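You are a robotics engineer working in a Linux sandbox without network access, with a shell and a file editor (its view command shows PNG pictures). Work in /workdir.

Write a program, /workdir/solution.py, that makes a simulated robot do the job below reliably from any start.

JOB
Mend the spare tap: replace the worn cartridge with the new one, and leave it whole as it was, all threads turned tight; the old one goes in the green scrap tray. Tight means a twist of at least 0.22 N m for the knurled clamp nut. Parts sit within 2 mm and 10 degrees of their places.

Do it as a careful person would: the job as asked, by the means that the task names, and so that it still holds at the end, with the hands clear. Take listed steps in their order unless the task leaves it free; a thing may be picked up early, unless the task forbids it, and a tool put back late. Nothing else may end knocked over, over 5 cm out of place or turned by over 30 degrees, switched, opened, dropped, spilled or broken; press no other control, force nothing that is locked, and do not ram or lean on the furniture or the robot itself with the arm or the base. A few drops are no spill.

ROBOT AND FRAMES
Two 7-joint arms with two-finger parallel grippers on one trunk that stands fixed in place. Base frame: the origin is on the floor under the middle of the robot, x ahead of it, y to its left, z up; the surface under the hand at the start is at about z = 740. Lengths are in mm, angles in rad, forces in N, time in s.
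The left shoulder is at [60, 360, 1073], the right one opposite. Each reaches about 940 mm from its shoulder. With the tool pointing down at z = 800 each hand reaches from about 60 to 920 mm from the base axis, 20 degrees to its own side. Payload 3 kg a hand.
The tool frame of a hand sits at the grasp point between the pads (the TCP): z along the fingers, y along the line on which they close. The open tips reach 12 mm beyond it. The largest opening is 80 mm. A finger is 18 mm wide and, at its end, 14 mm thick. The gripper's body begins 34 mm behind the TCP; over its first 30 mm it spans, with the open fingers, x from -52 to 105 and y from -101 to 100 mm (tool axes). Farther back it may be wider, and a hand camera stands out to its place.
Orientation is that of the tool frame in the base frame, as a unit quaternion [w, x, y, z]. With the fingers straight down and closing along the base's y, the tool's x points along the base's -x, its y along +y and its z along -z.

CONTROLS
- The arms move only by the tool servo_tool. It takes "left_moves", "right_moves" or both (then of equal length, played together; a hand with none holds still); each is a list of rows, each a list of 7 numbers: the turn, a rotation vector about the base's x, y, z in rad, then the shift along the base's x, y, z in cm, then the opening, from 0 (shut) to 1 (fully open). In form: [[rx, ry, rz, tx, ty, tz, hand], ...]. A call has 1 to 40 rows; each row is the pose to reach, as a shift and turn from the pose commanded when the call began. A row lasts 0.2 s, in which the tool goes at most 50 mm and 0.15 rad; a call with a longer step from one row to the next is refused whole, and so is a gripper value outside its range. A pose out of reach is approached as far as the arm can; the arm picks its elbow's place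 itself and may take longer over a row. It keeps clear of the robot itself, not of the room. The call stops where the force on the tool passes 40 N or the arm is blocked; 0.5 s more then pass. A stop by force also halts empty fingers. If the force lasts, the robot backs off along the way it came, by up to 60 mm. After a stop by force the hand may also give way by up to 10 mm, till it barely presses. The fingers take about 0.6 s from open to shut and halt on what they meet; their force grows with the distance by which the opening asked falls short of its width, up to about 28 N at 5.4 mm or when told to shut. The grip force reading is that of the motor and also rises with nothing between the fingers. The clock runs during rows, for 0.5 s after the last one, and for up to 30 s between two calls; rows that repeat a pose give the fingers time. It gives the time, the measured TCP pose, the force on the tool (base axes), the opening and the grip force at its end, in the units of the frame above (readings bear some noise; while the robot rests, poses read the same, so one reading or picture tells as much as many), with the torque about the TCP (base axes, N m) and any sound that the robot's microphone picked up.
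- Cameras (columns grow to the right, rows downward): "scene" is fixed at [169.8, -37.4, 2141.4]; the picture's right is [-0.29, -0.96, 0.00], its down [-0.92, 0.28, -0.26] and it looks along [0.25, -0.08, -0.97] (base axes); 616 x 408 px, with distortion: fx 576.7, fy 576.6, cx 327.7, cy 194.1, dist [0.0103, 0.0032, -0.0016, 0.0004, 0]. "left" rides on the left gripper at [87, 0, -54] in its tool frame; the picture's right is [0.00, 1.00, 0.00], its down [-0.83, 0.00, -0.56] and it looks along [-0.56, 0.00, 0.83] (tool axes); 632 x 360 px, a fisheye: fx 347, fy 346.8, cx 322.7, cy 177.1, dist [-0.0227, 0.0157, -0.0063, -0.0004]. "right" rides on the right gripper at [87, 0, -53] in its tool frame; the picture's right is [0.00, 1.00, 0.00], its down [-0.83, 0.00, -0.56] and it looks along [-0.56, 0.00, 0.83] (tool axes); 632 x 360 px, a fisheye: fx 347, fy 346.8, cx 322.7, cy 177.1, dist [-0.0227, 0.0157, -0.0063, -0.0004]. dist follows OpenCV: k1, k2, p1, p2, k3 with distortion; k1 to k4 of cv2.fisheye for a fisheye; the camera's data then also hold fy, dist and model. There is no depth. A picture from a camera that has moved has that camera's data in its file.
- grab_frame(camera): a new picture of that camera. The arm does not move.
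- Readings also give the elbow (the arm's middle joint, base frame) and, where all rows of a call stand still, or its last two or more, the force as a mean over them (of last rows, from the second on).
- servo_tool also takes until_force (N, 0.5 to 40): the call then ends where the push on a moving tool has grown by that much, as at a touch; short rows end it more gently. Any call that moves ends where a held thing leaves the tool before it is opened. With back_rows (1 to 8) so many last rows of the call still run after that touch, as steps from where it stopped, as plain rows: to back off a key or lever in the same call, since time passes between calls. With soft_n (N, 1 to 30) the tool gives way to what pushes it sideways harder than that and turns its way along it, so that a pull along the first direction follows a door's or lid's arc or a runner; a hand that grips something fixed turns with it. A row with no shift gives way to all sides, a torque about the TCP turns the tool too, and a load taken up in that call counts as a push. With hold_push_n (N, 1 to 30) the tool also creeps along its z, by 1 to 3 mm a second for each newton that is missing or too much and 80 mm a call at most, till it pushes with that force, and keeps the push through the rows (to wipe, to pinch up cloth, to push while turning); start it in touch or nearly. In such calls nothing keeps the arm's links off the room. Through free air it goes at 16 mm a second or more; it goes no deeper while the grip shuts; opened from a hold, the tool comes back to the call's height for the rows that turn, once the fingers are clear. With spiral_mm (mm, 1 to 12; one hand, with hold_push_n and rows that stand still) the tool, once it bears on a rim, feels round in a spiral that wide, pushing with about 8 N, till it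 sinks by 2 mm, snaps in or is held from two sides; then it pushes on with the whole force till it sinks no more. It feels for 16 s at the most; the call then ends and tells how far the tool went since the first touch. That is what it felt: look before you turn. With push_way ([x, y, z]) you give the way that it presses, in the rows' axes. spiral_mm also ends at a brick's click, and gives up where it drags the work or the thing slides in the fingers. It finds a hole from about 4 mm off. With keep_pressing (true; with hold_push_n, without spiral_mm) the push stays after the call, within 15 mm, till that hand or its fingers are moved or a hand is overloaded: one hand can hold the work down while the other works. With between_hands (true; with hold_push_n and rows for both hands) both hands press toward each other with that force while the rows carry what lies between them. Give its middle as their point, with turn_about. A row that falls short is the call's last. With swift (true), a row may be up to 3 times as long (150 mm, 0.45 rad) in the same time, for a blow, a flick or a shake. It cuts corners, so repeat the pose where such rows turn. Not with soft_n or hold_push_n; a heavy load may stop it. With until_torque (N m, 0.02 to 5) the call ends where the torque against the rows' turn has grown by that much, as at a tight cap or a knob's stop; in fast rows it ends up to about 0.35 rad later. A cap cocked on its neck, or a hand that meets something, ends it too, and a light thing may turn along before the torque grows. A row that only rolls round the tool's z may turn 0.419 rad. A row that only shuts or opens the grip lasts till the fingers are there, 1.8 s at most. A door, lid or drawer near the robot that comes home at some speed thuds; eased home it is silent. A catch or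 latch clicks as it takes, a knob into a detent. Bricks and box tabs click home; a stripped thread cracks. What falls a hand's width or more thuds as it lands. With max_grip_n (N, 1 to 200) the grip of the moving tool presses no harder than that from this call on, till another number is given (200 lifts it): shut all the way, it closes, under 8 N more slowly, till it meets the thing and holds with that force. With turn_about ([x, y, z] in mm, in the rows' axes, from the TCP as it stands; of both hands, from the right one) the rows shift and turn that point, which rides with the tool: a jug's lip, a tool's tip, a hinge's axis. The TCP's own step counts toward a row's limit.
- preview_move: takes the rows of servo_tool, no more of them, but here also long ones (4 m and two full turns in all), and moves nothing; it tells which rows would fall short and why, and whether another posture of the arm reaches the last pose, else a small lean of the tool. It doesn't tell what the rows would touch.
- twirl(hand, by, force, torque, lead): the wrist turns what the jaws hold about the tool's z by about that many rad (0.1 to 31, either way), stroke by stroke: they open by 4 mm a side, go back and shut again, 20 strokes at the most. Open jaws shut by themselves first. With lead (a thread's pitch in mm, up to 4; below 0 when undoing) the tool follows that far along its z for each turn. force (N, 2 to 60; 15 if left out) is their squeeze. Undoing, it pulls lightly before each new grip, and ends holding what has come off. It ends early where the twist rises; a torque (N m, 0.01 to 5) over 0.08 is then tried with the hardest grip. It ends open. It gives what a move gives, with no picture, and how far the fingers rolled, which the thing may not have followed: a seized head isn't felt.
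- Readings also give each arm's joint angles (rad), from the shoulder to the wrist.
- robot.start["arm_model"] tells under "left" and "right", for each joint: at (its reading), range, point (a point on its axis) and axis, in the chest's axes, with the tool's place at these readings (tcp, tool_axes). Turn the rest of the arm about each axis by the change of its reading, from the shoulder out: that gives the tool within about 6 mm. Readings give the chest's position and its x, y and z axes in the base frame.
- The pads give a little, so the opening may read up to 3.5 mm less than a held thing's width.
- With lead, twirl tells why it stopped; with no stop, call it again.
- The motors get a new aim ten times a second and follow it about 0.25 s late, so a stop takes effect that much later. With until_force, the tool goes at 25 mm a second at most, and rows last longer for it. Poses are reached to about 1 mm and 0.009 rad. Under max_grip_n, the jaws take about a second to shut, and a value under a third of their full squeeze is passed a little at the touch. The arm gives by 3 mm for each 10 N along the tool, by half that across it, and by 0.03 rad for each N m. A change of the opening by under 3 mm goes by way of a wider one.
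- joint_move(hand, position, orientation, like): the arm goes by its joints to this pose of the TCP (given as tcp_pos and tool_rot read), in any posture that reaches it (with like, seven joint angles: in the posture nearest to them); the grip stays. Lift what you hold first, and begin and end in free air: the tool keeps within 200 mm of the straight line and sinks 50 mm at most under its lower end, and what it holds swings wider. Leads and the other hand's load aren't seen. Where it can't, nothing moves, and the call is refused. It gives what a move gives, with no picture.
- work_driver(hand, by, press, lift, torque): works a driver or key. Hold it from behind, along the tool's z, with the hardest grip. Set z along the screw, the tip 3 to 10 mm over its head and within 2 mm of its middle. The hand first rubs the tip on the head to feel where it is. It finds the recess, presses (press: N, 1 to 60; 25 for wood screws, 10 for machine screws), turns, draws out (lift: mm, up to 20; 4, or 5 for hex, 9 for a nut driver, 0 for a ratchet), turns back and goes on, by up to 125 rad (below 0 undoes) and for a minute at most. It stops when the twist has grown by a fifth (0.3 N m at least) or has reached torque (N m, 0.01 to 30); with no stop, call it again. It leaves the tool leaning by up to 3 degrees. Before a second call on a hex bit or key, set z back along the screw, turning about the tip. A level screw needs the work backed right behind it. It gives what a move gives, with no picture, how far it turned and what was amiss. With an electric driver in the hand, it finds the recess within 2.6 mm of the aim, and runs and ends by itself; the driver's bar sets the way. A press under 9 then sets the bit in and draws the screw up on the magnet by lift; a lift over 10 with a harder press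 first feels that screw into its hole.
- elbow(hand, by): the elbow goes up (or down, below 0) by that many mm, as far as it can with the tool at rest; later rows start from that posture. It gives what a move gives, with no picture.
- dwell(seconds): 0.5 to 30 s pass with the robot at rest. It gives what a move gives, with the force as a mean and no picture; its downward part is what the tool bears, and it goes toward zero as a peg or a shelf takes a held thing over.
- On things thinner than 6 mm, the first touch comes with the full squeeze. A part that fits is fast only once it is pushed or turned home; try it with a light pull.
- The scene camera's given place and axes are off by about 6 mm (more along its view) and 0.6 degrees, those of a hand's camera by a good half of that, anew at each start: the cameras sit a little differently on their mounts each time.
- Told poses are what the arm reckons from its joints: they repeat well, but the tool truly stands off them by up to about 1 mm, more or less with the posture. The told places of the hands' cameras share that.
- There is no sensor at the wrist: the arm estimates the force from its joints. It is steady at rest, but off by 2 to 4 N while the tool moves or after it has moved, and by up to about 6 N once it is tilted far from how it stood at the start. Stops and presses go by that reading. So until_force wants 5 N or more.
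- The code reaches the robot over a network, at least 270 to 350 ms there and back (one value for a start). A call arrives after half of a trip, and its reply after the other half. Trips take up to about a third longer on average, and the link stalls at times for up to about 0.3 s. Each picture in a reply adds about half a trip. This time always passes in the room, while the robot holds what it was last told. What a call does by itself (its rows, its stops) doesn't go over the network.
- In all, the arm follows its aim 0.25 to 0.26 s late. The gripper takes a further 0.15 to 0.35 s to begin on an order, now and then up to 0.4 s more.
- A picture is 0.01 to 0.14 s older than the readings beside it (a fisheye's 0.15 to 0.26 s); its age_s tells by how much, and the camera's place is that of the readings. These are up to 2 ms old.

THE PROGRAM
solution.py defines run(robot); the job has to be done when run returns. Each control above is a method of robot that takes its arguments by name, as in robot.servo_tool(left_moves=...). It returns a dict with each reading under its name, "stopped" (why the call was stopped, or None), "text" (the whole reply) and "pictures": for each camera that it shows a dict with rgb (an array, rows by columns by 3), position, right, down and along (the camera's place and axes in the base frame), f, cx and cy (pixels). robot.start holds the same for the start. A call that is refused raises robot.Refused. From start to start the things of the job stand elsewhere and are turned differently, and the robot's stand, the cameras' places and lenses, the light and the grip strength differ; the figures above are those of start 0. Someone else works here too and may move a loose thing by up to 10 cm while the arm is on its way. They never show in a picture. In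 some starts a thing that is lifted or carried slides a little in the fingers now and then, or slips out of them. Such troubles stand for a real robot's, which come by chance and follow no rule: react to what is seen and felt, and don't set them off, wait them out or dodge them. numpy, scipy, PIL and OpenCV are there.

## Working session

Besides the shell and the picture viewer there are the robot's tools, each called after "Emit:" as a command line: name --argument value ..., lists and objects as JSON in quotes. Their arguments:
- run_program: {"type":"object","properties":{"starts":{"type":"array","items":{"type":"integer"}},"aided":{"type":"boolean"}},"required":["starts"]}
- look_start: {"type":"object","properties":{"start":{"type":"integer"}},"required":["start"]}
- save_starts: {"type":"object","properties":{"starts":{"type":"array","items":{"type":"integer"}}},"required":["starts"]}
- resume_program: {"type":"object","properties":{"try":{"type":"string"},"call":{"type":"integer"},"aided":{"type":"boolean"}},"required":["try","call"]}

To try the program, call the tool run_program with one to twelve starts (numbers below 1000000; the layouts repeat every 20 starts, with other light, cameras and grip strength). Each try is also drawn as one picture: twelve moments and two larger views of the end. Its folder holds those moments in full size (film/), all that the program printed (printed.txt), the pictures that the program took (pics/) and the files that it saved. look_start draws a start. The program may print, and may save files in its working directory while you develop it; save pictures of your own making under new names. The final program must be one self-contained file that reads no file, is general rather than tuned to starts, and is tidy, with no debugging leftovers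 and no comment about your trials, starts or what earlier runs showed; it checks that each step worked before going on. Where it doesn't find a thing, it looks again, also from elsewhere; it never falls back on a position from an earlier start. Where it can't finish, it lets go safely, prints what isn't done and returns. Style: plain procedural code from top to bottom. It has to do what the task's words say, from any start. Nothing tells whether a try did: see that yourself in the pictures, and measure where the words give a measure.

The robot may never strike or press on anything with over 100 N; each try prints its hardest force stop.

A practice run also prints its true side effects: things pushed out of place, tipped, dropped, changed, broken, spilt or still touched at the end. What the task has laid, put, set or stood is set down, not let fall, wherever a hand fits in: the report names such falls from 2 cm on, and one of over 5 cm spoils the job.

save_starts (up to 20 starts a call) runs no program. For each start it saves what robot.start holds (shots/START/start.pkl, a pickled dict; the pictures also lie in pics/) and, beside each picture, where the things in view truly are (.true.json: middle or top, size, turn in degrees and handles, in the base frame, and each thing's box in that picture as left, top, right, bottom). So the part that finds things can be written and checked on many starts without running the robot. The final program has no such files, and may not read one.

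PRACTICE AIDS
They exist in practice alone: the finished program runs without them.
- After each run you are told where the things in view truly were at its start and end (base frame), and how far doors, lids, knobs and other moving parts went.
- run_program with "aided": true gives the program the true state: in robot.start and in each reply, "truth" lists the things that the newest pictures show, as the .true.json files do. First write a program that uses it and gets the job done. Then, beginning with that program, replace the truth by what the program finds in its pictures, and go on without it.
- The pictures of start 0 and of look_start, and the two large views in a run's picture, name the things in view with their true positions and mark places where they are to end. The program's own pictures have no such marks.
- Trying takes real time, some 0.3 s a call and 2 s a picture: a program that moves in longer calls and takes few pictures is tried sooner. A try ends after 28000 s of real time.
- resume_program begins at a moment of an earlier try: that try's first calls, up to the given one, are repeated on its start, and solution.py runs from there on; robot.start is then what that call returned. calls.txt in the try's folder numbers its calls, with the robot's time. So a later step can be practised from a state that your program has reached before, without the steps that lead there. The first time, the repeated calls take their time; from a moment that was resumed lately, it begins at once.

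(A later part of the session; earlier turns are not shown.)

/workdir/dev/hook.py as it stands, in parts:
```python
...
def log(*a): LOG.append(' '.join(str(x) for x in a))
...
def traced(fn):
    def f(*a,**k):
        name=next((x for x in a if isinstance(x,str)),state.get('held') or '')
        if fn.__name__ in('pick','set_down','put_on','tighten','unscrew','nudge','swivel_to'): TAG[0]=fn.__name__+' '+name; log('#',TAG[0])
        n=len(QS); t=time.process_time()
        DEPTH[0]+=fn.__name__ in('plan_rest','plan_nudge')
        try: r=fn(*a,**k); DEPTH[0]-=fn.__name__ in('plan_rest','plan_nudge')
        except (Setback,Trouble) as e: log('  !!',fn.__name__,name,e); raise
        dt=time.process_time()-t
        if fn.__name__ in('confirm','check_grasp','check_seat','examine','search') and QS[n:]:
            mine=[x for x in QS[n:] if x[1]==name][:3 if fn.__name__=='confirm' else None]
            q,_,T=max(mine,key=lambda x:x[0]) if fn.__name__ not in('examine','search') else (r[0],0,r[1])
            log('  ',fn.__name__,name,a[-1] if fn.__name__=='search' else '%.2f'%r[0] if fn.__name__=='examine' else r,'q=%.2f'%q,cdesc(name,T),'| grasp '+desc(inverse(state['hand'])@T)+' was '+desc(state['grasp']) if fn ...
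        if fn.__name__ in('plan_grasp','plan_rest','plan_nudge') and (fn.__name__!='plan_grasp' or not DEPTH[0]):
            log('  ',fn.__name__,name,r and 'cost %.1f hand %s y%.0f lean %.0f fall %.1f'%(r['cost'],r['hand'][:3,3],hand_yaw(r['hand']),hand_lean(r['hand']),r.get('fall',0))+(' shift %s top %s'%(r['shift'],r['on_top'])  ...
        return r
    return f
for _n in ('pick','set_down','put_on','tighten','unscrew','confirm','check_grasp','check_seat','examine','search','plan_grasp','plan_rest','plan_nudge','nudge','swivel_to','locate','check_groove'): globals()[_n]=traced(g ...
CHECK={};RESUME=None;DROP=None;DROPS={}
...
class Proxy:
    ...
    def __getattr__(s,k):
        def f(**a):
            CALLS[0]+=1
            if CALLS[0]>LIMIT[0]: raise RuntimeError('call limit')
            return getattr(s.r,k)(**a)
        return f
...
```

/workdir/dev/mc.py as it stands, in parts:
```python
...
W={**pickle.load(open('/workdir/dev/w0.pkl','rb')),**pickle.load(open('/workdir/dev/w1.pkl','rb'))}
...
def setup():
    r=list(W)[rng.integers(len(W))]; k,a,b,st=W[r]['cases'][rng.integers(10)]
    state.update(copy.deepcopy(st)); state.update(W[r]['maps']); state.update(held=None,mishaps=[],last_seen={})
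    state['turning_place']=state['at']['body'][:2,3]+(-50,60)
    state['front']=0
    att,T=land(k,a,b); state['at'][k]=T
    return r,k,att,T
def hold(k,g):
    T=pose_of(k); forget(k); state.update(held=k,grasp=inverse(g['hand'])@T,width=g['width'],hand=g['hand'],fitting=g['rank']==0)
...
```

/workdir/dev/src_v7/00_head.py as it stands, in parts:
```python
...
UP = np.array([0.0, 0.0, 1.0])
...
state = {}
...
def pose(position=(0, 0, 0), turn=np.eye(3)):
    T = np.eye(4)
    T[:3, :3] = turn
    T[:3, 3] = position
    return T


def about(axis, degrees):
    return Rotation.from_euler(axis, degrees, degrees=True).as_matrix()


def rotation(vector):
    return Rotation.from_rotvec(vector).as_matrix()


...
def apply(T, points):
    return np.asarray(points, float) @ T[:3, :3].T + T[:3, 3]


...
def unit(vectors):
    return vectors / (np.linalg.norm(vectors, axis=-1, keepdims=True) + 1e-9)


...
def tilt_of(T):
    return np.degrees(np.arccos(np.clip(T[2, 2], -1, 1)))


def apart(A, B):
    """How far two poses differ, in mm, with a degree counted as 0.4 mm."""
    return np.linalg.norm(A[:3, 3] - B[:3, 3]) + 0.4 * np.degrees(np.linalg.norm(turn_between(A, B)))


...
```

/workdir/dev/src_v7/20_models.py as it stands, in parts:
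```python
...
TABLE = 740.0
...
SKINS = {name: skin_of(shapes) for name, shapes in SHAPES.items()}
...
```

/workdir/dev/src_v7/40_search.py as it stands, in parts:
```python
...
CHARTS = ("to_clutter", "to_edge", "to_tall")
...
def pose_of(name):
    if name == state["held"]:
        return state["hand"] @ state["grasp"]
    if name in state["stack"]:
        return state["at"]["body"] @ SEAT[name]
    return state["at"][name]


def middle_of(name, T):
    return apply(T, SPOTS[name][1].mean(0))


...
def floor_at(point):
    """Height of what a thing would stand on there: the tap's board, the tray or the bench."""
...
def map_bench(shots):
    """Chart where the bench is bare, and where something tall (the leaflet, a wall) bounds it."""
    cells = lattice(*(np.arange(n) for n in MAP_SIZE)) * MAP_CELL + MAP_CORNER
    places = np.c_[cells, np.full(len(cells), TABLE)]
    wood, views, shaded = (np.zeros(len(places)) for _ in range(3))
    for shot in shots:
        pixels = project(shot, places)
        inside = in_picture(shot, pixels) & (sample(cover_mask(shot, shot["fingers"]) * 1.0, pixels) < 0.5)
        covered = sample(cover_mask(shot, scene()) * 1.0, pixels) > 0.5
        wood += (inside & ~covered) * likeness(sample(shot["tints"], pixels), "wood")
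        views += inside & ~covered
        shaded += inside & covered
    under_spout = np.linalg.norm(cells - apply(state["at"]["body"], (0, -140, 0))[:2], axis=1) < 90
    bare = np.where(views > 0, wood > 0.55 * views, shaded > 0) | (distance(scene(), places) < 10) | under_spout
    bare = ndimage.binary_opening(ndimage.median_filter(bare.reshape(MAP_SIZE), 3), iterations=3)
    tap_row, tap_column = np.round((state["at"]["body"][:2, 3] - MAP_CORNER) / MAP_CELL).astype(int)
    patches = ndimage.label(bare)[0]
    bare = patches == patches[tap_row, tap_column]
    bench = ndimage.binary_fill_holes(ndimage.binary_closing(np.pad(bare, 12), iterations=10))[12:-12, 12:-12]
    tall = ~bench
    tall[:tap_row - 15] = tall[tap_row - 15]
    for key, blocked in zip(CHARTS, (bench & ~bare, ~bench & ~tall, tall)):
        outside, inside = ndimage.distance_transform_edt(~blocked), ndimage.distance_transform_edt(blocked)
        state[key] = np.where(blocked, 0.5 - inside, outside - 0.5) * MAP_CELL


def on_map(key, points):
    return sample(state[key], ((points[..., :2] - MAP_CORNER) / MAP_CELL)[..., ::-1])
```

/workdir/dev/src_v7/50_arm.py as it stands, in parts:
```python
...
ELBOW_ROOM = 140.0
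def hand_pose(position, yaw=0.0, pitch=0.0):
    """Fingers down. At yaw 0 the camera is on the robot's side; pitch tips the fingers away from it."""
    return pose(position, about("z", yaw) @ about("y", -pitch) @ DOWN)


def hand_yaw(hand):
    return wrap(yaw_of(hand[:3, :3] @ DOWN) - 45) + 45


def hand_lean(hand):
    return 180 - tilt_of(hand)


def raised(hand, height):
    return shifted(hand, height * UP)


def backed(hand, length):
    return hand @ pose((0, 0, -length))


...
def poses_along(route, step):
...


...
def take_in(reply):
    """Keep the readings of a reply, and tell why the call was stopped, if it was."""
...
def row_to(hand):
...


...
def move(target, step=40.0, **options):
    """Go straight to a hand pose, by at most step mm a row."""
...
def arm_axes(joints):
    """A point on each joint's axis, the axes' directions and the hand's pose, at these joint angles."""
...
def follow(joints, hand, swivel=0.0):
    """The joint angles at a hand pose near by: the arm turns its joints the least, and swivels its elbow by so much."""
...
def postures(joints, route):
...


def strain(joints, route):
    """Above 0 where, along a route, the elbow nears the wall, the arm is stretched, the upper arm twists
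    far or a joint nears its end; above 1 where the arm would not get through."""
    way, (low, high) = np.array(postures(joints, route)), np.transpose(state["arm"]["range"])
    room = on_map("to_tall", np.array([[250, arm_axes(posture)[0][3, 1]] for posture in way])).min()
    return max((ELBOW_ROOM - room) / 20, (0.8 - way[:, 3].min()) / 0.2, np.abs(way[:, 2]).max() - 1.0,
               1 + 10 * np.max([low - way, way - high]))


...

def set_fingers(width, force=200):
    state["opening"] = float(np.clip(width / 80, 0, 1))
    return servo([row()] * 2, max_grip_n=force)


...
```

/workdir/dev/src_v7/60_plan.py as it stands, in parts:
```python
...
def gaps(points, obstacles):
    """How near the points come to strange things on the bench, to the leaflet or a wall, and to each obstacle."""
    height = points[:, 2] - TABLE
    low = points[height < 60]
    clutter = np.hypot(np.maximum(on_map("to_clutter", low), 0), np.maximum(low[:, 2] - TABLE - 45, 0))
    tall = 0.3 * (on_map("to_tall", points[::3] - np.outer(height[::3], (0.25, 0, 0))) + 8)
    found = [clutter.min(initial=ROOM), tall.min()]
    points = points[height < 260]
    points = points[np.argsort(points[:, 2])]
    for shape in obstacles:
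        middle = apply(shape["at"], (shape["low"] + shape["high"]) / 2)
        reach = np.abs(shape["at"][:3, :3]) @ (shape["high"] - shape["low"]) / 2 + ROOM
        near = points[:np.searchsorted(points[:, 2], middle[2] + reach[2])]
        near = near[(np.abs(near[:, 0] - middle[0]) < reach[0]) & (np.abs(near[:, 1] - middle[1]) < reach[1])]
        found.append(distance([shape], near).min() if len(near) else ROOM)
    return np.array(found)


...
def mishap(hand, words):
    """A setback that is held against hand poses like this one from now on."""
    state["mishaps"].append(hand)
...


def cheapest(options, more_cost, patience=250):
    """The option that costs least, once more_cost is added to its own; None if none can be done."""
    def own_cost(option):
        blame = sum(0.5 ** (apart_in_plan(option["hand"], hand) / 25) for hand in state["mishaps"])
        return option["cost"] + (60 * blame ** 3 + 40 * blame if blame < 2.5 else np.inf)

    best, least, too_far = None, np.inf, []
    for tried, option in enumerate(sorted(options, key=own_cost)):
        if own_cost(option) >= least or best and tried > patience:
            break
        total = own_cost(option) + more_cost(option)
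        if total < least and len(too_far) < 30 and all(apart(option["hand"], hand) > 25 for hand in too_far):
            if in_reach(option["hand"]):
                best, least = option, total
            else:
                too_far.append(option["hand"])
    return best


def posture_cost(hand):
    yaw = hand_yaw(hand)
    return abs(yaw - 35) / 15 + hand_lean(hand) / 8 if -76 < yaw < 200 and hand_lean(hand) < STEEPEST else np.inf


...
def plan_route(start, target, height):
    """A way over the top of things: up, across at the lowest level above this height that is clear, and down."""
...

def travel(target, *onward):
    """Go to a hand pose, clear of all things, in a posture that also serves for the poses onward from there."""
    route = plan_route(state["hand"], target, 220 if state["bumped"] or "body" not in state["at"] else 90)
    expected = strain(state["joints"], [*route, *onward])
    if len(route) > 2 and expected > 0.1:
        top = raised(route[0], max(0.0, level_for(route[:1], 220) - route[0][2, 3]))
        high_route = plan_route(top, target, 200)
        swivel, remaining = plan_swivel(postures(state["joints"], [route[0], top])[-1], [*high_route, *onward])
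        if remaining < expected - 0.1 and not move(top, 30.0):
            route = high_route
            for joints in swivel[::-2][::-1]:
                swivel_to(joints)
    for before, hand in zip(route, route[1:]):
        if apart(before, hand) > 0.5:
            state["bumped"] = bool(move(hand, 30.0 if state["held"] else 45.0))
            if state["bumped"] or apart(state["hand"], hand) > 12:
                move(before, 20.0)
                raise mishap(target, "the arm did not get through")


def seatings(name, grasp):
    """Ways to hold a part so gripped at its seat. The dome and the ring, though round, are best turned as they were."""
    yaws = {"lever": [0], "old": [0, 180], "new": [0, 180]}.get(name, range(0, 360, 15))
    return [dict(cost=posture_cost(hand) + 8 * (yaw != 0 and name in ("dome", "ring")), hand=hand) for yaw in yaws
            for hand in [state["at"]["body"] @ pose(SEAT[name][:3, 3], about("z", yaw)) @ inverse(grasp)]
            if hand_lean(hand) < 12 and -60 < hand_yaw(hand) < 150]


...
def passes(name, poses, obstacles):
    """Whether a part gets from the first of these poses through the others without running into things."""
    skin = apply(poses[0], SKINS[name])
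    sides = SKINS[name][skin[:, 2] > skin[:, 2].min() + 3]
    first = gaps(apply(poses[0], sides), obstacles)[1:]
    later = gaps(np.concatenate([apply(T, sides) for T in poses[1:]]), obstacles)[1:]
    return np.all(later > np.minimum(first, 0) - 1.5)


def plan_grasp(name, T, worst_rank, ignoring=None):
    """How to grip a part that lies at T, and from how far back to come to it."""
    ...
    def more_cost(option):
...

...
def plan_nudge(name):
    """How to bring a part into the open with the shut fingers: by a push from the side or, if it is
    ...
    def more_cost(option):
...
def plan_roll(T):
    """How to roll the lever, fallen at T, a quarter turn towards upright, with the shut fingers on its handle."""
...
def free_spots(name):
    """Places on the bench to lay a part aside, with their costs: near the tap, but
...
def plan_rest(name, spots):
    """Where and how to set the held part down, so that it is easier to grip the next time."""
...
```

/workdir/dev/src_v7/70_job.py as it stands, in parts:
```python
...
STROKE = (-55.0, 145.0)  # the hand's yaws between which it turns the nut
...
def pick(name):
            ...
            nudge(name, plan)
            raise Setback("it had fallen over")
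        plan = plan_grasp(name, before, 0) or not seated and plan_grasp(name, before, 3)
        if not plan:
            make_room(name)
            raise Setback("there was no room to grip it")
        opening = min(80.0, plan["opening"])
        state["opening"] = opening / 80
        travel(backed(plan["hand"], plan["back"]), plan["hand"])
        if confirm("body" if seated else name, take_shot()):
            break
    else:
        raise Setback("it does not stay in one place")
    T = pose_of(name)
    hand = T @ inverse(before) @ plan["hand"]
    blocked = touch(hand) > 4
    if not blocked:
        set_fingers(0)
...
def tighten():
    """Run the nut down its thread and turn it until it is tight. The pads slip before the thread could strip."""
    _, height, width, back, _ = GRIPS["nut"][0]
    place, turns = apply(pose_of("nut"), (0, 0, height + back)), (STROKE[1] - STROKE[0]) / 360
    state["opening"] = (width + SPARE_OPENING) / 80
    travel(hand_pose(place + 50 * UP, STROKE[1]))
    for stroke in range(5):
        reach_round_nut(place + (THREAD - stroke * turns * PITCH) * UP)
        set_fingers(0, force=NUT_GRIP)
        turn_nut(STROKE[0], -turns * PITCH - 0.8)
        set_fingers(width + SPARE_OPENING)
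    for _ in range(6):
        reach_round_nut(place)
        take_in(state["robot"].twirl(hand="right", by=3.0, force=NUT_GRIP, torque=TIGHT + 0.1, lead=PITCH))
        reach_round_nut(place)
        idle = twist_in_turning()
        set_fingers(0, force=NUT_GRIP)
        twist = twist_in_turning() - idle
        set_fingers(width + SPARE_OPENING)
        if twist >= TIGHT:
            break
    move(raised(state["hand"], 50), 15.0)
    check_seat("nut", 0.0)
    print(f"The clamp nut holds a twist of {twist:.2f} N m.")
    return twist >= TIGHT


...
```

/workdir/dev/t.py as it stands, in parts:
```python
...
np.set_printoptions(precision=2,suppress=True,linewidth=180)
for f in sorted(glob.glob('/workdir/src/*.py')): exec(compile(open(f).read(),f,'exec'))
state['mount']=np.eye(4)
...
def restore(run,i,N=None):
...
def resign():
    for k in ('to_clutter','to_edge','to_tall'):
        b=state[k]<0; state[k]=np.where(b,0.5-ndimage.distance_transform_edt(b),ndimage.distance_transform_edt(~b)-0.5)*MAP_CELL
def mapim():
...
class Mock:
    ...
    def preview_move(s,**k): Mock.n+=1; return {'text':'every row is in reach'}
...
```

```bash
cd /workdir && python3 - <<'EOF'
def sub(p,old,new):
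    s=open(p).read(); assert s.count(old)==1,(p,old,s.count(old)); open(p,'w').write(s.replace(old,new))
def between(p,a,b,new):
    s=open(p).read(); i=s.index(a); j=s.index(b,i); open(p,'w').write(s[:i]+new+s[j:])
sub('src/00_head.py','''    return Rotation.from_rotvec(vector).as_matrix()
''','''    return cv2.Rodrigues(np.array(vector, float))[0]
''')
between('src/50_arm.py','def strain(joints, route):','def set_fingers','''def elbow_room(joints):
    return on_map("to_tall", np.array([[250, arm_axes(joints)[0][3, 1]]]))[0]


def strain(joints, route):
    """Above 0 where, along a route, the elbow nears the wall, the arm is stretched or folded, the upper arm
    twists far or a joint nears its end; above 1 where the arm would not get through."""
    way, (low, high) = np.array(postures(joints, route)), np.transpose(state["arm"]["range"])
    return max((ELBOW_ROOM - min(map(elbow_room, way))) / 20, np.abs(way[:, 3] - 1.8).max() / 0.2 - 5,
               np.abs(way[:, 2]).max() - 0.75, 1 + 10 * np.max([low - way, way - high]))


def plan_swivel(joints, route):
    """The postures through which to swivel the elbow before going along a route, and the strain that remains."""
    choices, least_room = [([], strain(joints, route))], min(elbow_room(joints), ELBOW_ROOM - 20)
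    for step in (-0.35, 0.35) if choices[0][1] > 0.1 else ():
        chain = [follow(joints, route[0], step)]
        while len(chain) < 12 and elbow_room(chain[-1]) >= least_room:
            choices.append((chain, strain(chain[-1], route)))
            chain = chain + [follow(chain[-1], route[0], step)]
    return min(choices, key=lambda choice: max(choice[1], -0.4) + 0.05 * len(choice[0]))


def ease_arm(route):
    """Swivel the elbow, with the hand where it is, if that makes a route from here easier for the arm."""
    x, y, z, w = Rotation.from_matrix(state["hand"][:3, :3]).as_quat().tolist()
    position = state["hand"][:3, 3].tolist()
    try:
        for joints in plan_swivel(state["joints"], [state["hand"], *route])[0]:
            take_in(state["robot"].joint_move(hand="right", position=position, orientation=[w, x, y, z],
                                              like=joints.tolist()))
    except state["robot"].Refused:
        print("The elbow cannot be swivelled here.")


def reach_cost(hand):
    """How hard it is for the arm to get to a hand pose from above; infinite where it cannot."""
    route = [raised(hand, max(60.0, TABLE + 230 - hand[2, 3])), backed(hand, 60), hand]
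    home = np.array(state["arm"]["at"])
    left = plan_swivel(postures(home, [arm_axes(home)[2], route[0]])[-1], route)[1]
    if left < 1 and hand_lean(hand) > 10:
        rows = [row_to(step) for step in between(state["hand"], route[0], 80)[::-3][::-1] + route[1:]]
        if "every row is in reach" not in state["robot"].preview_move(right_moves=rows)["text"]:
            return np.inf
    return 80 * max(left - 0.1, 0) if left < 1 else np.inf


''')
between('src/60_plan.py','    low = points[height < 60]','    tall = 0.3','''    low = points[height < 60]
    beyond = np.c_[on_map("to_clutter", low), low[:, 2] - TABLE - 42]
    clutter = np.linalg.norm(np.maximum(beyond, 0), axis=1) + np.minimum(beyond.max(1) + 5, 0)
''')
between('src/60_plan.py','    best, least, too_far = None','def posture_cost','''    best, least, hard = None, np.inf, []
    for tried, option in enumerate(sorted(options, key=own_cost)):
        if own_cost(option) >= least or best and tried > patience or len(hard) > 40:
            break
        total = own_cost(option) + more_cost(option)
        if total + max([cost for hand, cost in hard if apart(option["hand"], hand) < 25], default=0) < least:
            cost = reach_cost(option["hand"])
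            if cost:
                hard.append((option["hand"], cost))
            if total + cost < least:
                best, least = option, total + cost
    return best


''')
between('src/60_plan.py','def travel(target, *onward):','def seatings','''def travel(target, *onward):
    """Go to a hand pose, clear of all things, in a posture that also serves for the poses onward from there."""
    route = plan_route(state["hand"], target, 220 if state["bumped"] or "body" not in state["at"] else 90)
    if max(map(hand_lean, route)) > 10:  # a leaning hand swings the elbow about, so it goes in shorter legs
        route[2:-1] = poses_along(route[1:-1], 30)[::-6][::-1]
    for number, (before, hand) in enumerate(zip(route, route[1:])):
        if apart(before, hand) > 0.5:
            if len(route) > 2:
                ease_arm([*route[number + 1:], *onward] if number else [hand])
            state["bumped"] = bool(move(hand, 30.0 if state["held"] else 45.0))
            if state["bumped"] or apart(state["hand"], hand) > 12:
                move(before, 20.0)
                raise mishap(target, "the arm did not get through")


''')
sub('src/60_plan.py','''sides), obstacles)[1:]
    later = gaps(np.concatenate([apply(T, sides) for T in poses[1:]]), obstacles)[1:]''','''sides), obstacles)
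    later = gaps(np.concatenate([apply(T, sides) for T in poses[1:]]), obstacles)''')
sub('src/40_search.py','''    for key, blocked in zip(CHARTS, (bench & ~bare, ~bench & ~tall, tall)):''','''    clutter = ndimage.binary_closing(bench & ~bare, iterations=4)
    for key, blocked in zip(CHARTS, (clutter, ~bench & ~tall, tall)):''')
sub('src/70_job.py','''        travel(backed(plan["hand"], plan["back"]), plan["hand"])
''','''        strokes = [hand_pose(plan["hand"][:3, 3], yaw) for yaw in STROKE if seated and name == "nut"]
        travel(backed(plan["hand"], plan["back"]), plan["hand"], *strokes)
''')
sub('src/70_job.py','''    travel(hand_pose(place + 50 * UP, STROKE[1]))
''','''    travel(hand_pose(place + 50 * UP, STROKE[1]), *(hand_pose(place, yaw) for yaw in STROKE))
''')
sub('dev/hook.py',"'nudge','swivel_to'): TAG","'nudge'): TAG")
sub('dev/hook.py',"'nudge','swivel_to','locate'","'nudge','locate'")
sub('dev/hook.py',"            CALLS[0]+=1\n","            CALLS[0]+=1\n            if k=='joint_move': log('   swivel')\n")
EOF
grep -n "in_reach\|swivel_to" src/*.py dev/mc.py dev/t.py; sed -n 1,80p dev/mc.py
```

```text
# Monte Carlo of recovery plans: mc.py SEED N
exec(open('/workdir/dev/t.py').read())
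import copy,collections
from scipy.optimize import least_squares
AM=pickle.load(open('/workdir/shots/0/start.pkl','rb'))['arm_model']['right']; NPRE=[0]
def fk(q):
    T=np.eye(4)
    for a,p,x in zip(q-np.array(AM['at']),np.array(AM['point']),np.array(AM['axis'])):
        R=rotation(x*a); T=T@pose(p-R@p,R)
    return pose((0,0,1073))@T@pose(AM['tcp'],np.array(AM['tool_axes']).T)
def ik(h):
    lo,hi=np.array(AM['range']).T; lo=lo.copy(); hi=hi.copy(); lo[2],hi[2]=-.6,.6
    q0=np.array([.3,.2,0,2.4,0,.5,np.clip(.4-np.radians(hand_yaw(h)),-3.5,2)])
    def f(q): T=fk(q); return np.r_[(T[:3,3]-h[:3,3])/100,turn_between(h,T),.001*q[2]]
    r=least_squares(f,q0,bounds=(lo,hi),max_nfev=40); return r.x,np.abs(r.fun[:6]).max()

W={**pickle.load(open('/workdir/dev/w0.pkl','rb')),**pickle.load(open('/workdir/dev/w1.pkl','rb'))}
rng=np.random.default_rng(int(sys.argv[1]))
def land(k,a,b):
    for _ in range(200):
        if k=='lever': att=rng.choice([0,90,-90,130,-130,180],p=[.3,.2,.2,.1,.1,.1]); R=about('xz',(att,rng.uniform(0,360)))
        else:
            att=rng.choice([0,90,180],p={'old':[.2,.8,0],'new':[.2,.8,0],'ring':[.95,.05,0],'nut':[.4,.2,.4],'dome':[.45,.15,.4]}[k]); R=about('zyz',(rng.uniform(0,360),att,rng.uniform(0,360)))
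        u=np.clip(rng.uniform(-.2,1.2),0,1); p=a+u*(b-a)+np.r_[rng.normal(0,45,2),0]
        T=pose(p-R@SKINS[k].mean(0),R); sk=apply(T,SKINS[k]); T[2,3]+=floor_at(p)-sk[:,2].min()
        others=scene(k)
        gap=lambda T:distance(others,apply(T,SKINS[k])[apply(T,SKINS[k])[:,2]>floor_at(p)+2]).min()
        if gap(T)<0 or on_map('to_tall',sk).min()<0: continue
        if att==90 and k!='lever' and rng.random()<.6:
            d=np.cross(R[:,2],UP)*rng.choice([-1,1]); L=rng.exponential(80)
            for _ in range(int(L/2)):
                T2=shifted(T,2*d); sk=apply(T2,SKINS[k])
                if gap(T2)<0 or on_map('to_tall',sk).min()<0 or floor_at(sk.mean(0))!=floor_at(p): break
                T=T2
        return att,T
def setup():
    r=list(W)[rng.integers(len(W))]; k,a,b,st=W[r]['cases'][rng.integers(10)]
    state.update(copy.deepcopy(st)); state.update(W[r]['maps']); state.update(held=None,mishaps=[],last_seen={})
    state['turning_place']=state['at']['body'][:2,3]+(-50,60)
    state['front']=0
    att,T=land(k,a,b); state['at'][k]=T
    return r,k,att,T
def hold(k,g):
    T=pose_of(k); forget(k); state.update(held=k,grasp=inverse(g['hand'])@T,width=g['width'],hand=g['hand'],fitting=g['rank']==0)
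def recover(k):
    out=[]
    for i in range(6):
        T=pose_of(k); g=plan_grasp(k,T,0) or plan_grasp(k,T,3)
        if not g:
            nb=[o for o in state['at'] if o in SEAT and o!=k]
            o=[o for o in nb if np.linalg.norm((pose_of(o)-T)[:2,3])<180 and plan_grasp(k,T,3,o)]
            if o: out.append('room-'+o[0]); del state['at'][o[0]]; continue
            n=plan_nudge(k)
            if not n: return out+['NOGRASP']
            state['at'][k]=n['end']; out.append('nudge(%d,l%d,c%d)'%(n['key'][1],hand_lean(n['hand']),n['cost'])); continue
        if g['rank']==0 and k!='old': return out+['ok']
        hold(k,g)
        p=k=='old' and plan_rest(k,tray_spots())
        if p: return out+['tray%d'%hand_lean(p['hand']),'ok']
        p=plan_rest(k,free_spots(k))
        if not p: return out+['NOREST']
        state['held']=None; state['at'][k]=p['settled']; out.append('r%d(%d>%d,f%d)'%(g['rank'],hand_lean(g['hand']),hand_lean(p['hand']),p['fall']))
    return out+['LOOP']
if __name__=='__main__':
    C=collections.Counter(); bad=[]
    for i in range(int(sys.argv[2])):
        r,k,att,T=setup(); st=copy.deepcopy({x:state[x] for x in('at','stack')}); t=time.time()
        o=recover(k); C[o[-1]]+=1
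        loc=apply(inverse(st['at']['body']),middle_of(k,T))
        print(i,r[9:],k,att,loc.round().astype(int),' '.join(o),'%.0fs'%(time.time()-t),NPRE[0],flush=True); NPRE[0]=0
        if o[-1]!='ok': bad.append((r,k,att,st,o))
    print(C); pickle.dump(bad,open('/workdir/dev/bad%s.pkl'%sys.argv[1],'wb'))
```

```bash
cd /workdir && python3 - <<'EOF'
p='src/60_plan.py'; s=open(p).read()
s=s.replace('''        route[2:-1] = poses_along(route[1:-1], 30)[::-6][::-1]
''','''        route[2:-1] = [hand for leg in zip(route[1:], route[2:-1]) for hand in between(*leg, 30)[::-6][::-1]]
''')
open(p,'w').write(s)
EOF
tail -n1 dev/mc1.txt dev/mc2.txt; wc -l dev/mc1.txt; grep -v " ok " dev/mc1.txt dev/mc2.txt | head -20
export OMP_NUM_THREADS=1; (timeout 560 python3 dev/mc.py 21 70 > dev/mc21.txt 2>&1 & timeout 560 python3 dev/mc.py 22 70 > dev/mc22.txt 2>&1; wait); wc -l dev/mc2[12].txt;  grep -v " ok " dev/mc21.txt dev/mc22.txt
```

```text
==> dev/mc1.txt <==
Counter({'ok': 55, 'NOGRASP': 4, 'LOOP': 1})

==> dev/mc2.txt <==
52 29 new 90 [-22 -49  50] nudge(25,l39,c99) nudge(25,l68,c115) nudge(25,l68,c143) NOGRASP 66s 0
61 dev/mc1.txt
dev/mc1.txt:6 22 ring 0 [-21  94   4] NOGRASP 19s 0
dev/mc1.txt:12 27 dome 180 [108  13  22] NOGRASP 7s 0
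dev/mc1.txt:29 26 lever 90 [ 20 -78  46] NOGRASP 19s 0
dev/mc1.txt:35 26 nut 0 [ 36 -56  52] NOGRASP 17s 0
dev/mc1.txt:49 28 new 90 [47  5 50] nudge(25,l39,c79) nudge(25,l0,c88) nudge(25,l39,c79) nudge(25,l0,c88) nudge(25,l39,c79) nudge(25,l0,c88) LOOP 67s 0
dev/mc1.txt:Counter({'ok': 55, 'NOGRASP': 4, 'LOOP': 1})
dev/mc2.txt:33 25 lever 90 [ -12 -115   46] nudge(25,l68,c156) NOGRASP 34s 0
dev/mc2.txt:39 26 lever -130 [ 42 -46  50] NOGRASP 10s 0
dev/mc2.txt:44 26 ring 0 [ 20 -64  38] NOGRASP 45s 0
dev/mc2.txt:49 27 old 90 [  36 -101   50] NOGRASP 14s 0
dev/mc2.txt:52 29 new 90 [-22 -49  50] nudge(25,l39,c99) nudge(25,l68,c115) nudge(25,l68,c143) NOGRASP 66s 0
  17 dev/mc21.txt
  48 dev/mc22.txt
  65 total
dev/mc21.txt:6 28 dome 180 [ -63 -133   22] NOGRASP 51s 0
dev/mc21.txt:7 27 nut 180 [ 34 -48  40] NOGRASP 24s 0
dev/mc21.txt:14 28 dome 180 [ 61 -69  55] r3(20>20,f0) r2(32>32,f0) r2(32>32,f0) r2(32>32,f0) r2(31>32,f0) r2(31>32,f0) LOOP 139s 0
dev/mc21.txt:16 28 dome 180 [ -81 -186   22] r3(0>0,f0) r2(32>32,f0) r2(32>32,f0) r2(31>32,f0) r2(31>32,f0) r2(31>31,f0) LOOP 175s 0
dev/mc22.txt:1 26 lever 90 [  35 -275   13] r2(20>20,f0) r2(0>0,f0) r2(0>0,f0) r2(0>0,f0) r2(0>0,f0) r2(0>0,f0) LOOP 3s 0
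dev/mc22.txt:3 22 nut 180 [  -4 -138    7] NOGRASP 12s 0
dev/mc22.txt:4 3 lever 90 [-8 80 46] r2(45>44,f1) r2(0>0,f0) r2(0>0,f0) r2(0>0,f0) r2(0>0,f0) r2(0>0,f0) LOOP 3s 0
dev/mc22.txt:5 20 lever 90 [  7 251  13] r2(0>0,f0) r2(0>0,f0) r2(0>0,f0) r2(0>0,f0) r2(0>0,f0) r2(0>0,f0) LOOP 2s 0
dev/mc22.txt:7 24 lever 90 [  99 -265   13] r2(32>32,f0) r2(0>0,f0) r2(0>0,f0) r2(0>0,f0) r2(0>0,f0) r2(0>0,f0) LOOP 3s 0
dev/mc22.txt:8 25 lever 90 [ 51 -26  46] NOGRASP 14s 0
dev/mc22.txt:15 28 lever 130 [  43 -182   16] r2(24>24,f0) r2(0>0,f0) r2(0>0,f0) r2(0>0,f0) r2(0>0,f0) r2(0>0,f0) LOOP 5s 0
dev/mc22.txt:21 25 lever 130 [ 105 -201   16] nudge(25,l21,c52) r2(15>20,f0) r2(0>0,f0) r2(0>0,f0) r2(0>0,f0) r2(0>0,f0) LOOP 14s 0
dev/mc22.txt:22 28 dome 0 [-102 -122   21] NOGRASP 78s 0
dev/mc22.txt:27 22 nut 180 [  29 -146    7] nudge(25,l21,c90) NOGRASP 37s 0
dev/mc22.txt:29 3 lever 130 [ -6 142  16] r2(24>24,f0) r2(0>0,f0) r2(0>0,f0) r2(0>0,f0) r2(0>0,f0) r2(0>0,f0) LOOP 2s 0
dev/mc22.txt:33 16 ring 0 [ 99 -45   4] NOGRASP 28s 0
dev/mc22.txt:36 22 lever 180 [ 75 -63  49] r2(35>27,f0) r2(15>15,f0) r2(0>0,f0) r2(0>0,f0) r2(0>0,f0) r2(0>0,f0) LOOP 4s 0
dev/mc22.txt:39 21 lever 130 [  60 -235   16] r2(15>20,f0) r2(0>0,f0) r2(0>0,f0) r2(0>0,f0) r2(0>0,f0) r2(0>0,f0) LOOP 2s 0
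dev/mc22.txt:47 24 nut 180 [107 -89   7] NOGRASP 13s 0
```

```bash
cd /workdir && python3 - <<'EOF'
def sub(p,old,new):
    s=open(p).read(); assert s.count(old)==1,(p,old,s.count(old)); open(p,'w').write(s.replace(old,new))
sub('dev/t.py',"for f in sorted(glob.glob('/workdir/src/*.py')):","import os\nfor f in sorted(glob.glob('/workdir/'+os.environ.get('SRC','src')+'/*.py')):")
sub('dev/mc.py',"""        T=pose_of(k); g=plan_grasp""","""        T=pose_of(k); p=k=='lever' and plan_roll(T)
        if p:
            w=unit(p['shift']); c=middle_of(k,T); ax=np.cross(UP,w); a=min(np.radians(tilt_of(T)),np.pi/2)
            T2=pose(c+14*w,rotation(ax*a))@pose(-c)@T; T2[2,3]+=floor_at(c)-apply(T2,SKINS[k])[:,2].min(); state['at'][k]=T2; out.append('roll%d'%tilt_of(T2)); continue
        g=plan_grasp""")
sub('dev/mc.py',"state.update(W[r]['maps']);","state.update(W[r]['maps']); resign();")
sub('dev/t.py',"        b=state[k]<0;","        b=state[k]<0; b=ndimage.binary_closing(b,iterations=4) if k=='to_clutter' and 'reach_cost' in globals() else b;")
EOF
export OMP_NUM_THREADS=1; (SRC=dev/src_v7 timeout 570 python3 dev/mc.py 22 70 > dev/mc22_old.txt 2>&1 & timeout 570 python3 dev/mc.py 22 70 > dev/mc22.txt 2>&1; wait); paste -d'|' dev/mc22_old.txt dev/mc22.txt | grep -v " ok .* ok " | cut -c1-220; wc -l dev/mc22*
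```

```text
3 22 nut 180 [  -4 -138    7] NOGRASP 13s 0|3 22 nut 180 [  -4 -138    7] NOGRASP 12s 0
8 25 lever 90 [ 51 -26  46] NOGRASP 14s 0|8 25 lever 90 [ 51 -26  46] NOGRASP 16s 0
22 28 dome 0 [-102 -122   21] ok 0s 0|22 28 dome 0 [-102 -122   21] NOGRASP 86s 0
27 22 nut 180 [  29 -146    7] nudge(25,l21,c90) NOGRASP 40s 0|27 22 nut 180 [  29 -146    7] nudge(25,l21,c90) NOGRASP 39s 0
33 16 ring 0 [ 99 -45   4] NOGRASP 29s 0|33 16 ring 0 [ 99 -45   4] NOGRASP 28s 0
47 24 nut 180 [107 -89   7] NOGRASP 13s 0|47 24 nut 180 [107 -89   7] NOGRASP 13s 0
48 24 nut 0 [ -5 -82  52] nudge(25,l68,c109) r1(66>51,f0) ok 44s 0|
49 23 dome 180 [142 177  22] r2(44>36,f0) r1(20>55,f0) ok 18s 0|
50 3 lever -130 [-32 182  16] roll40 roll0 ok 0s 0|
51 28 ring 0 [-3 63 38] r1(44>44,f0) ok 9s 0|
52 20 dome 0 [ 23 241  21] ok 0s 0|
53 21 lever -130 [ -36 -182   16] r2(20>27,f0) roll0 ok 1s 0|
54 25 new 0 [58 67 63] ok 0s 0|
55 27 ring 0 [  53 -149    4] room-lever r1(20>20,f0) ok 5s 0|
56 20 new 90 [-190   74   17] r1(44>41,f0) ok 2s 0|
57 22 ring 0 [20 92  4] nudge(80,l0,c72) ok 25s 0|
58 28 nut 90 [ 91 -10  24] NOGRASP 8s 0|
59 22 nut 0 [ 35 -38  52] NOGRASP 19s 0|
60 20 nut 0 [ -17 -224   19] ok 0s 0|
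61 24 lever 130 [  86 -294   16] r2(32>37,f1) roll0 ok 1s 0|
62 20 new 90 [-131  173   17] r1(20>55,f0) ok 1s 0|
63 25 lever -90 [  55 -190   13] roll0 r1(0>0,f0) ok 1s 0|
64 16 lever 0 [-23 -57  42] nudge(25,l68,c105) NOGRASP 69s 0|
65 25 lever 0 [  97 -186    9] ok 0s 0|
66 29 ring 0 [181 227   4] ok 0s 0|
67 29 lever 90 [   2 -243   13] r2(0>0,f0) roll0 ok 0s 0|
  48 dev/mc22.txt
  68 dev/mc22_old.txt
 116 total
```

```bash
cd /workdir && cat > dev/g5.py <<'EOF'
exec(open('/workdir/dev/t.py').read())
N=restore('043_start70',60)
home=np.array(state['arm']['at'])
def rep(h):
    route = [raised(h, max(60.0, TABLE + 230 - h[2, 3])), backed(h, 60), h]
    q=postures(home,[arm_axes(home)[2],route[0]])[-1]
    t=time.time(); sw,left=plan_swivel(q,route); way=np.array(postures(sw[-1] if sw else q,route))
    print(h[:3,3],round(hand_yaw(h)),round(hand_lean(h)),'strain %.2f -> %.2f'%(strain(q,route),left),len(sw),'q top',way[0],'room',round(min(map(elbow_room,way))),'%.2fs'%(time.time()-t))
for p in [(358,-309,770),(369,-365,770),(340,-360,770),(400,-400,770),(380,-250,770),(450,-420,770)]:
    for y in (0,30,90): rep(hand_pose(p,y))
H=N[60]['state']['hand']; rep(pose((358.5,-425.2,755.8),about('z',50)@H[:3,:3]))
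state['joints']=np.array([0.5,0.4,0.2,1.7,-0.3,1.7,-0.3]); a=pose((501,-105,976),H[:3,:3]); b=pose((358,-425,981),about('z',50)@H[:3,:3])
for q in postures(state['joints'],[a,b]): print(q,arm_axes(q)[0][3],elbow_room(q))
EOF
python3 dev/g5.py
```

```text
[ 358. -309.  770.] 0 0 strain 1.15 -> 0.98 3 q top [-0.46 -0.8   0.73  2.92  0.62  0.98 -0.29] room 173 0.13s
[ 358. -309.  770.] 30 0 strain 1.16 -> 1.16 0 q top [ 0.17 -0.65 -0.01  2.96 -0.    0.83 -0.35] room 162 0.13s
[ 358. -309.  770.] 90 0 strain 1.40 -> 1.16 1 q top [ 0.22 -0.65 -0.06  2.96 -0.05  0.83 -1.36] room 151 0.12s
[ 369. -365.  770.] 0 0 strain 1.06 -> 1.06 0 q top [-0.02 -0.62  0.01  2.94  0.01  0.82 -0.02] room 181 0.13s
[ 369. -365.  770.] 30 0 strain 1.05 -> 1.05 0 q top [ 0.09 -0.62 -0.13  2.94 -0.1   0.82 -0.47] room 163 0.13s
[ 369. -365.  770.] 90 0 strain 1.39 -> 1.05 1 q top [ 0.14 -0.63 -0.18  2.94 -0.15  0.83 -1.48] room 152 0.12s
[ 340. -360.  770.] 0 0 strain 1.64 -> 1.32 3 q top [-0.51 -0.86  0.62  2.99  0.55  0.99 -0.41] room 155 0.14s
[ 340. -360.  770.] 30 0 strain 1.62 -> 1.32 4 q top [-0.57 -0.89  0.68  2.99  0.61  1.02 -0.98] room 156 0.13s
[ 340. -360.  770.] 90 0 strain 1.87 -> 1.31 5 q top [-0.52 -0.87  0.63  2.99  0.56  0.99 -1.99] room 155 0.12s
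[ 400. -400.  770.] 0 0 strain 0.55 -> 0.55 0 q top [-0.06 -0.49 -0.06  2.85 -0.04  0.78 -0.09] room 171 0.14s
[ 400. -400.  770.] 30 0 strain 0.54 -> 0.54 0 q top [ 0.06 -0.5  -0.2   2.84 -0.13  0.79 -0.54] room 163 0.13s
[ 400. -400.  770.] 90 0 strain 1.00 -> 0.54 1 q top [ 0.11 -0.5  -0.25  2.84 -0.17  0.79 -1.56] room 155 0.12s
[ 380. -250.  770.] 0 0 strain 0.60 -> 0.60 0 q top [ 0.11 -0.52  0.25  2.85  0.17  0.8   0.21] room 195 0.14s
[ 380. -250.  770.] 30 0 strain 0.61 -> 0.61 0 q top [ 0.23 -0.51  0.11  2.86  0.08  0.79 -0.25] room 175 0.13s
[ 380. -250.  770.] 90 0 strain 0.60 -> 0.60 0 q top [ 0.47 -0.51 -0.15  2.86 -0.11  0.79 -1.16] room 136 0.12s
[ 450. -420.  770.] 0 0 strain -0.27 -> -0.27 0 q top [-0.07 -0.31 -0.09  2.69 -0.04  0.76 -0.12] room 166 0.02s
[ 450. -420.  770.] 30 0 strain -0.27 -> -0.27 0 q top [ 0.06 -0.32 -0.22  2.69 -0.1   0.76 -0.6 ] room 165 0.02s
[ 450. -420.  770.] 90 0 strain 0.22 -> -0.27 1 q top [ 0.09 -0.32 -0.26  2.69 -0.12  0.76 -1.64] room 161 0.13s
[ 358.5 -425.2  755.8] 110 44 strain 1.35 -> 1.29 1 q top [ 0.28 -0.69 -0.21  3.05 -1.17  0.98 -1.01] room 129 0.13s
[ 0.5  0.4  0.2  1.7 -0.3  1.7 -0.3] [ 225.58 -250.76 1332.54] 293.2397635339546
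[ 0.46  0.32  0.18  1.89 -0.37  1.62 -0.36] [ 212.13 -267.98 1347.03] 276.0151563843041
[ 0.43  0.22  0.18  2.04 -0.4   1.53 -0.43] [ 187.49 -284.45 1364.09] 259.5506795744234
[ 0.41  0.12  0.17  2.18 -0.45  1.45 -0.5 ] [ 161.59 -299.87 1377.55] 244.1281196658042
[ 0.39  0.02  0.16  2.31 -0.49  1.37 -0.57] [ 134.59 -314.51 1387.72] 229.49187474455107
[ 0.38 -0.08  0.15  2.44 -0.54  1.3  -0.64] [ 106.63 -328.61 1394.73] 215.3932138911032
[ 0.36 -0.18  0.12  2.55 -0.61  1.23 -0.7 ] [  77.78 -342.35 1398.63] 201.6505923356499
[ 0.34 -0.29  0.1   2.67 -0.68  1.16 -0.77] [  47.99 -355.76 1399.33] 188.24094342071334
[ 0.32 -0.39  0.06  2.77 -0.76  1.1  -0.84] [  17.06 -368.59 1396.62] 175.41399040676345
[ 0.28 -0.5   0.02  2.87 -0.85  1.05 -0.91] [ -15.33 -380.17 1390.11] 163.82641502590093
[ 0.24 -0.61 -0.03  2.97 -0.96  1.   -0.99] [ -49.44 -389.29 1379.26] 154.7103654370639
[ 0.18 -0.73 -0.09  3.06 -1.08  0.95 -1.08] [ -85.15 -393.9  1363.53] 150.1041772215434
```

```bash
cd /workdir && python3 - <<'EOF'
def sub(p,old,new):
    s=open(p).read(); assert s.count(old)==1,(p,old,s.count(old)); open(p,'w').write(s.replace(old,new))
sub('src/50_arm.py','np.abs(way[:, 3] - 1.8).max() / 0.2 - 5,','(0.8 - way[:, 3].min()) / 0.2,')
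sub('src/50_arm.py','''the arm is stretched or folded, the upper arm
    twists far or a joint''','''the arm is stretched, the upper arm twists
    far or a joint''')
EOF
python3 dev/g5.py | head -19 | cut -c1-60
export OMP_NUM_THREADS=1; (SRC=dev/src_v7 timeout 540 python3 dev/mc.py 21 70 > dev/mc21_old.txt 2>&1 & timeout 540 python3 dev/mc.py 21 70 > dev/mc21.txt 2>&1; wait); paste -d'|' dev/mc21_old.txt dev/mc21.txt | grep -v " ok .* ok " | cut -c1-220; wc -l dev/mc21*
```

```text
[ 358. -309.  770.] 0 0 strain 0.94 -> 0.58 3 q top [-0.46 -
[ 358. -309.  770.] 30 0 strain 0.95 -> 0.57 4 q top [-0.52 
[ 358. -309.  770.] 90 0 strain 1.40 -> 0.56 5 q top [-0.48 
[ 369. -365.  770.] 0 0 strain 0.75 -> 0.53 3 q top [-0.56 -
[ 369. -365.  770.] 30 0 strain 0.74 -> 0.48 4 q top [-0.62 
[ 369. -365.  770.] 90 0 strain 1.39 -> 0.52 5 q top [-0.58 
[ 340. -360.  770.] 0 0 strain 1.64 -> 1.26 3 q top [-0.51 -
[ 340. -360.  770.] 30 0 strain 1.62 -> 1.26 4 q top [-0.57 
[ 340. -360.  770.] 90 0 strain 1.87 -> 1.25 5 q top [-0.52 
[ 400. -400.  770.] 0 0 strain -0.28 -> -0.28 0 q top [-0.06
[ 400. -400.  770.] 30 0 strain -0.28 -> -0.28 0 q top [ 0.0
[ 400. -400.  770.] 90 0 strain 1.00 -> -0.29 1 q top [ 0.11
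[ 380. -250.  770.] 0 0 strain -0.17 -> -0.17 0 q top [ 0.11
[ 380. -250.  770.] 30 0 strain -0.16 -> -0.16 0 q top [ 0.2
[ 380. -250.  770.] 90 0 strain 0.22 -> -0.16 1 q top [ 0.27
[ 450. -420.  770.] 0 0 strain -0.65 -> -0.65 0 q top [-0.07
[ 450. -420.  770.] 30 0 strain -0.50 -> -0.50 0 q top [ 0.0
[ 450. -420.  770.] 90 0 strain 0.22 -> -0.46 1 q top [ 0.09
[ 358.5 -425.2  755.8] 110 44 strain 1.34 -> 1.22 1 q top [ 
6 28 dome 180 [ -63 -133   22] nudge(25,l0,c66) r2(32>53,f0) r1(20>55,f0) ok 35s 0|6 28 dome 180 [ -63 -133   22] NOGRASP 45s 0
7 27 nut 180 [ 34 -48  40] NOGRASP 22s 0|7 27 nut 180 [ 34 -48  40] NOGRASP 22s 0
14 28 dome 180 [ 61 -69  55] r3(20>20,f0) r2(32>32,f0) r2(32>32,f0) r2(32>32,f0) r2(31>32,f0) r2(31>32,f0) LOOP 98s 0|14 28 dome 180 [ 61 -69  55] r3(20>20,f0) r2(32>32,f0) r2(32>32,f0) r2(32>32,f0) r2(31>32,f0) r2(31>32
16 28 dome 180 [ -81 -186   22] r3(0>0,f0) r2(65>24,f0) r2(20>20,f0) r1(35>33,f0) ok 68s 0|16 28 dome 180 [ -81 -186   22] r3(0>0,f0) r2(65>24,f0) r2(20>20,f0) r2(20>20,f0) r2(20>20,f0) r2(20>20,f0) LOOP 105s 0
21 16 nut 0 [ 42 -43  52] NOGRASP 16s 0|21 16 nut 0 [ 42 -43  52] NOGRASP 16s 0
30 16 ring 0 [ 18 -41  38] NOGRASP 38s 0|
31 27 nut 0 [100 -16  19] NOGRASP 9s 0|
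32 24 lever -130 [  18 -239   16] roll40 roll0 r1(0>0,f0) ok 1s 0|
33 16 ring 0 [179  93   4] room-new r1(44>44,f0) ok 10s 0|
34 28 new 90 [ 91 125  17] r2(0>0,f0) r1(20>50,f7) ok 3s 0|
35 25 new 0 [ 46 226  29] ok 0s 0|
36 16 new 90 [ 9 56 50] r1(32>43,f0) ok 2s 0|
37 24 nut 180 [ 192 -217    7] r2(44>36,f4) r1(24>40,f8) ok 12s 0|
38 21 new 90 [ 6 66 50] r1(35>43,f0) ok 6s 0|
39 29 lever 0 [  46 -208    9] ok 0s 0|
40 26 lever 90 [ 83 -93  46] NOGRASP 13s 0|
41 20 old 90 [103 156  21] tray0 ok 1s 0|
42 23 dome 0 [ 4 59 54] r1(44>44,f0) ok 3s 0|
  30 dev/mc21.txt
  43 dev/mc21_old.txt
  73 total
```

```bash
cd /workdir && cat > dev/g6.py <<'EOF'
import sys
idx=int(sys.argv[2])
exec(open('/workdir/dev/mc.py').read().split("if __name__")[0])
for i in range(idx+1): r,k,att,T=setup()
print(r,k,att,T[:3,3],{n:(v[:3,3].round()) for n,v in state['at'].items()})
_rc=reach_cost
def reach_cost(h):
    c=_rc(h)
    if c and V: print('      reach',h[:3,3],round(hand_yaw(h)),round(hand_lean(h)),round(c,1))
    return c
V=len(sys.argv)>3
for i in range(3):
    T=pose_of(k); g=plan_grasp(k,T,0) or plan_grasp(k,T,3)
    if not g: print('nudge',plan_nudge(k)); break
    print('grasp',g['rank'],round(g['cost']),g['hand'][:3,3],round(hand_yaw(g['hand'])),round(hand_lean(g['hand'])))
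    hold(k,g); sp=free_spots(k); print(len(sp),'spots; best',[(round(c),s[:2].round()) for c,s in sorted(sp,key=lambda x:x[0])[:6]])
    p=plan_rest(k,sp); print('rest',p['rank'],round(p['cost']),p['hand'][:3,3],round(hand_yaw(p['hand'])),round(hand_lean(p['hand'])),p['settled'][:3,3])
    state['held']=None; state['at'][k]=p['settled']
cv2.imwrite('/workdir/dev/a.png',mapim())
EOF
OMP_NUM_THREADS=1 python3 dev/g6.py 21 14 & OMP_NUM_THREADS=1 python3 dev/g6.py 21 6 v > /tmp/o6.txt; wait; head -30 /tmp/o6.txt | cut -c1-250
```

```text
012_start28 dome 180 [ 520.92 -255.54  816.3 ] {'body': array([ 460., -187.,  740.]), 'tray': array([415., -22., 740.]), 'new': array([559.,  41., 740.]), 'lever': array([ 509., -412.,  740.]), 'dome': array([ 521., -256.,  816.])}
grasp 3 3013 [ 520.92 -255.54  796.3 ] 160 20
11 spots; best [(52, array([ 520., -347.])), (64, array([ 400., -347.])), (68, array([ 380., -347.])), (71, array([ 380., -367.])), (71, array([ 500., -347.])), (78, array([ 380., -427.]))]
rest 3 59 [ 519.77 -346.59  763.  ] 110 20 [ 519.77 -346.59  783.  ]
grasp 2 2022 [ 519.77 -346.59  776.  ] 125 32
11 spots; best [(52, array([ 520., -347.])), (64, array([ 400., -347.])), (68, array([ 380., -347.])), (71, array([ 380., -367.])), (71, array([ 500., -347.])), (78, array([ 380., -427.]))]
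rest 3 62 [ 519.77 -346.59  776.  ] 130 32 [ 519.77 -346.59  783.  ]
grasp 2 2022 [ 519.77 -346.59  776.  ] 130 32
11 spots; best [(52, array([ 520., -347.])), (64, array([ 400., -347.])), (68, array([ 380., -347.])), (71, array([ 380., -367.])), (71, array([ 500., -347.])), (78, array([ 380., -427.]))]
rest 3 62 [ 519.77 -346.59  776.  ] 130 32 [ 519.77 -346.59  783.  ]
012_start28 dome 180 [ 396.17 -319.93  783.  ] {'body': array([ 460., -187.,  740.]), 'tray': array([415., -22., 740.]), 'lever': array([ 509., -412.,  740.]), 'old': array([415., -22., 744.]), 'dome': array([ 396., -320.,  783.])}
      reach [ 393.85 -321.21  773.24] 29 32 inf
      reach [ 348.17 -332.8   762.83] 15 0 inf
      reach [ 348.08 -307.05  762.83] -15 0 inf
      reach [ 415.92 -334.27  773.24] 44 32 15.1
      reach [ 349.22 -292.82  765.32] -30 22 inf
      reach [ 341.89 -319.93  765.32] 0 22 inf
      reach [ 411.53 -338.89  773.24] 29 32 54.2
      reach [ 411.94 -339.45  773.24] 44 32 24.5
      reach [ 354.43 -281.02  765.8 ] 150 40 inf
      reach [ 406.35 -342.87  773.24] 29 32 67.4
      reach [ 406.76 -343.42  773.24] 44 32 36.8
      reach [ 408.67 -341.58  776.  ] 194 66 inf
      reach [ 418.85 -364.52  773.24] 29 32 31.5
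      reach [ 421.17 -363.23  776.  ] 29 32 26.0
      reach [ 418.6  -363.87  773.24] 14 32 inf
      reach [ 421.17 -363.23  776.  ] 179 66 inf
      reach [ 340.62 -305.05  765.8 ] 165 40 inf
      reach [ 429.21 -356.57  773.24] 29 32 7.1
      reach [ 431.53 -355.29  776.  ] 29 32 1.5
      reach [ 340.72 -334.79  765.8 ] 195 40 inf
      reach [ 351.62 -287.42  765.08] 195 55 inf
      reach [ 345.92 -336.69  765.32] 60 22 inf
      reach [ 342.72 -327.34  765.8 ] 135 40 inf
nudge None
```

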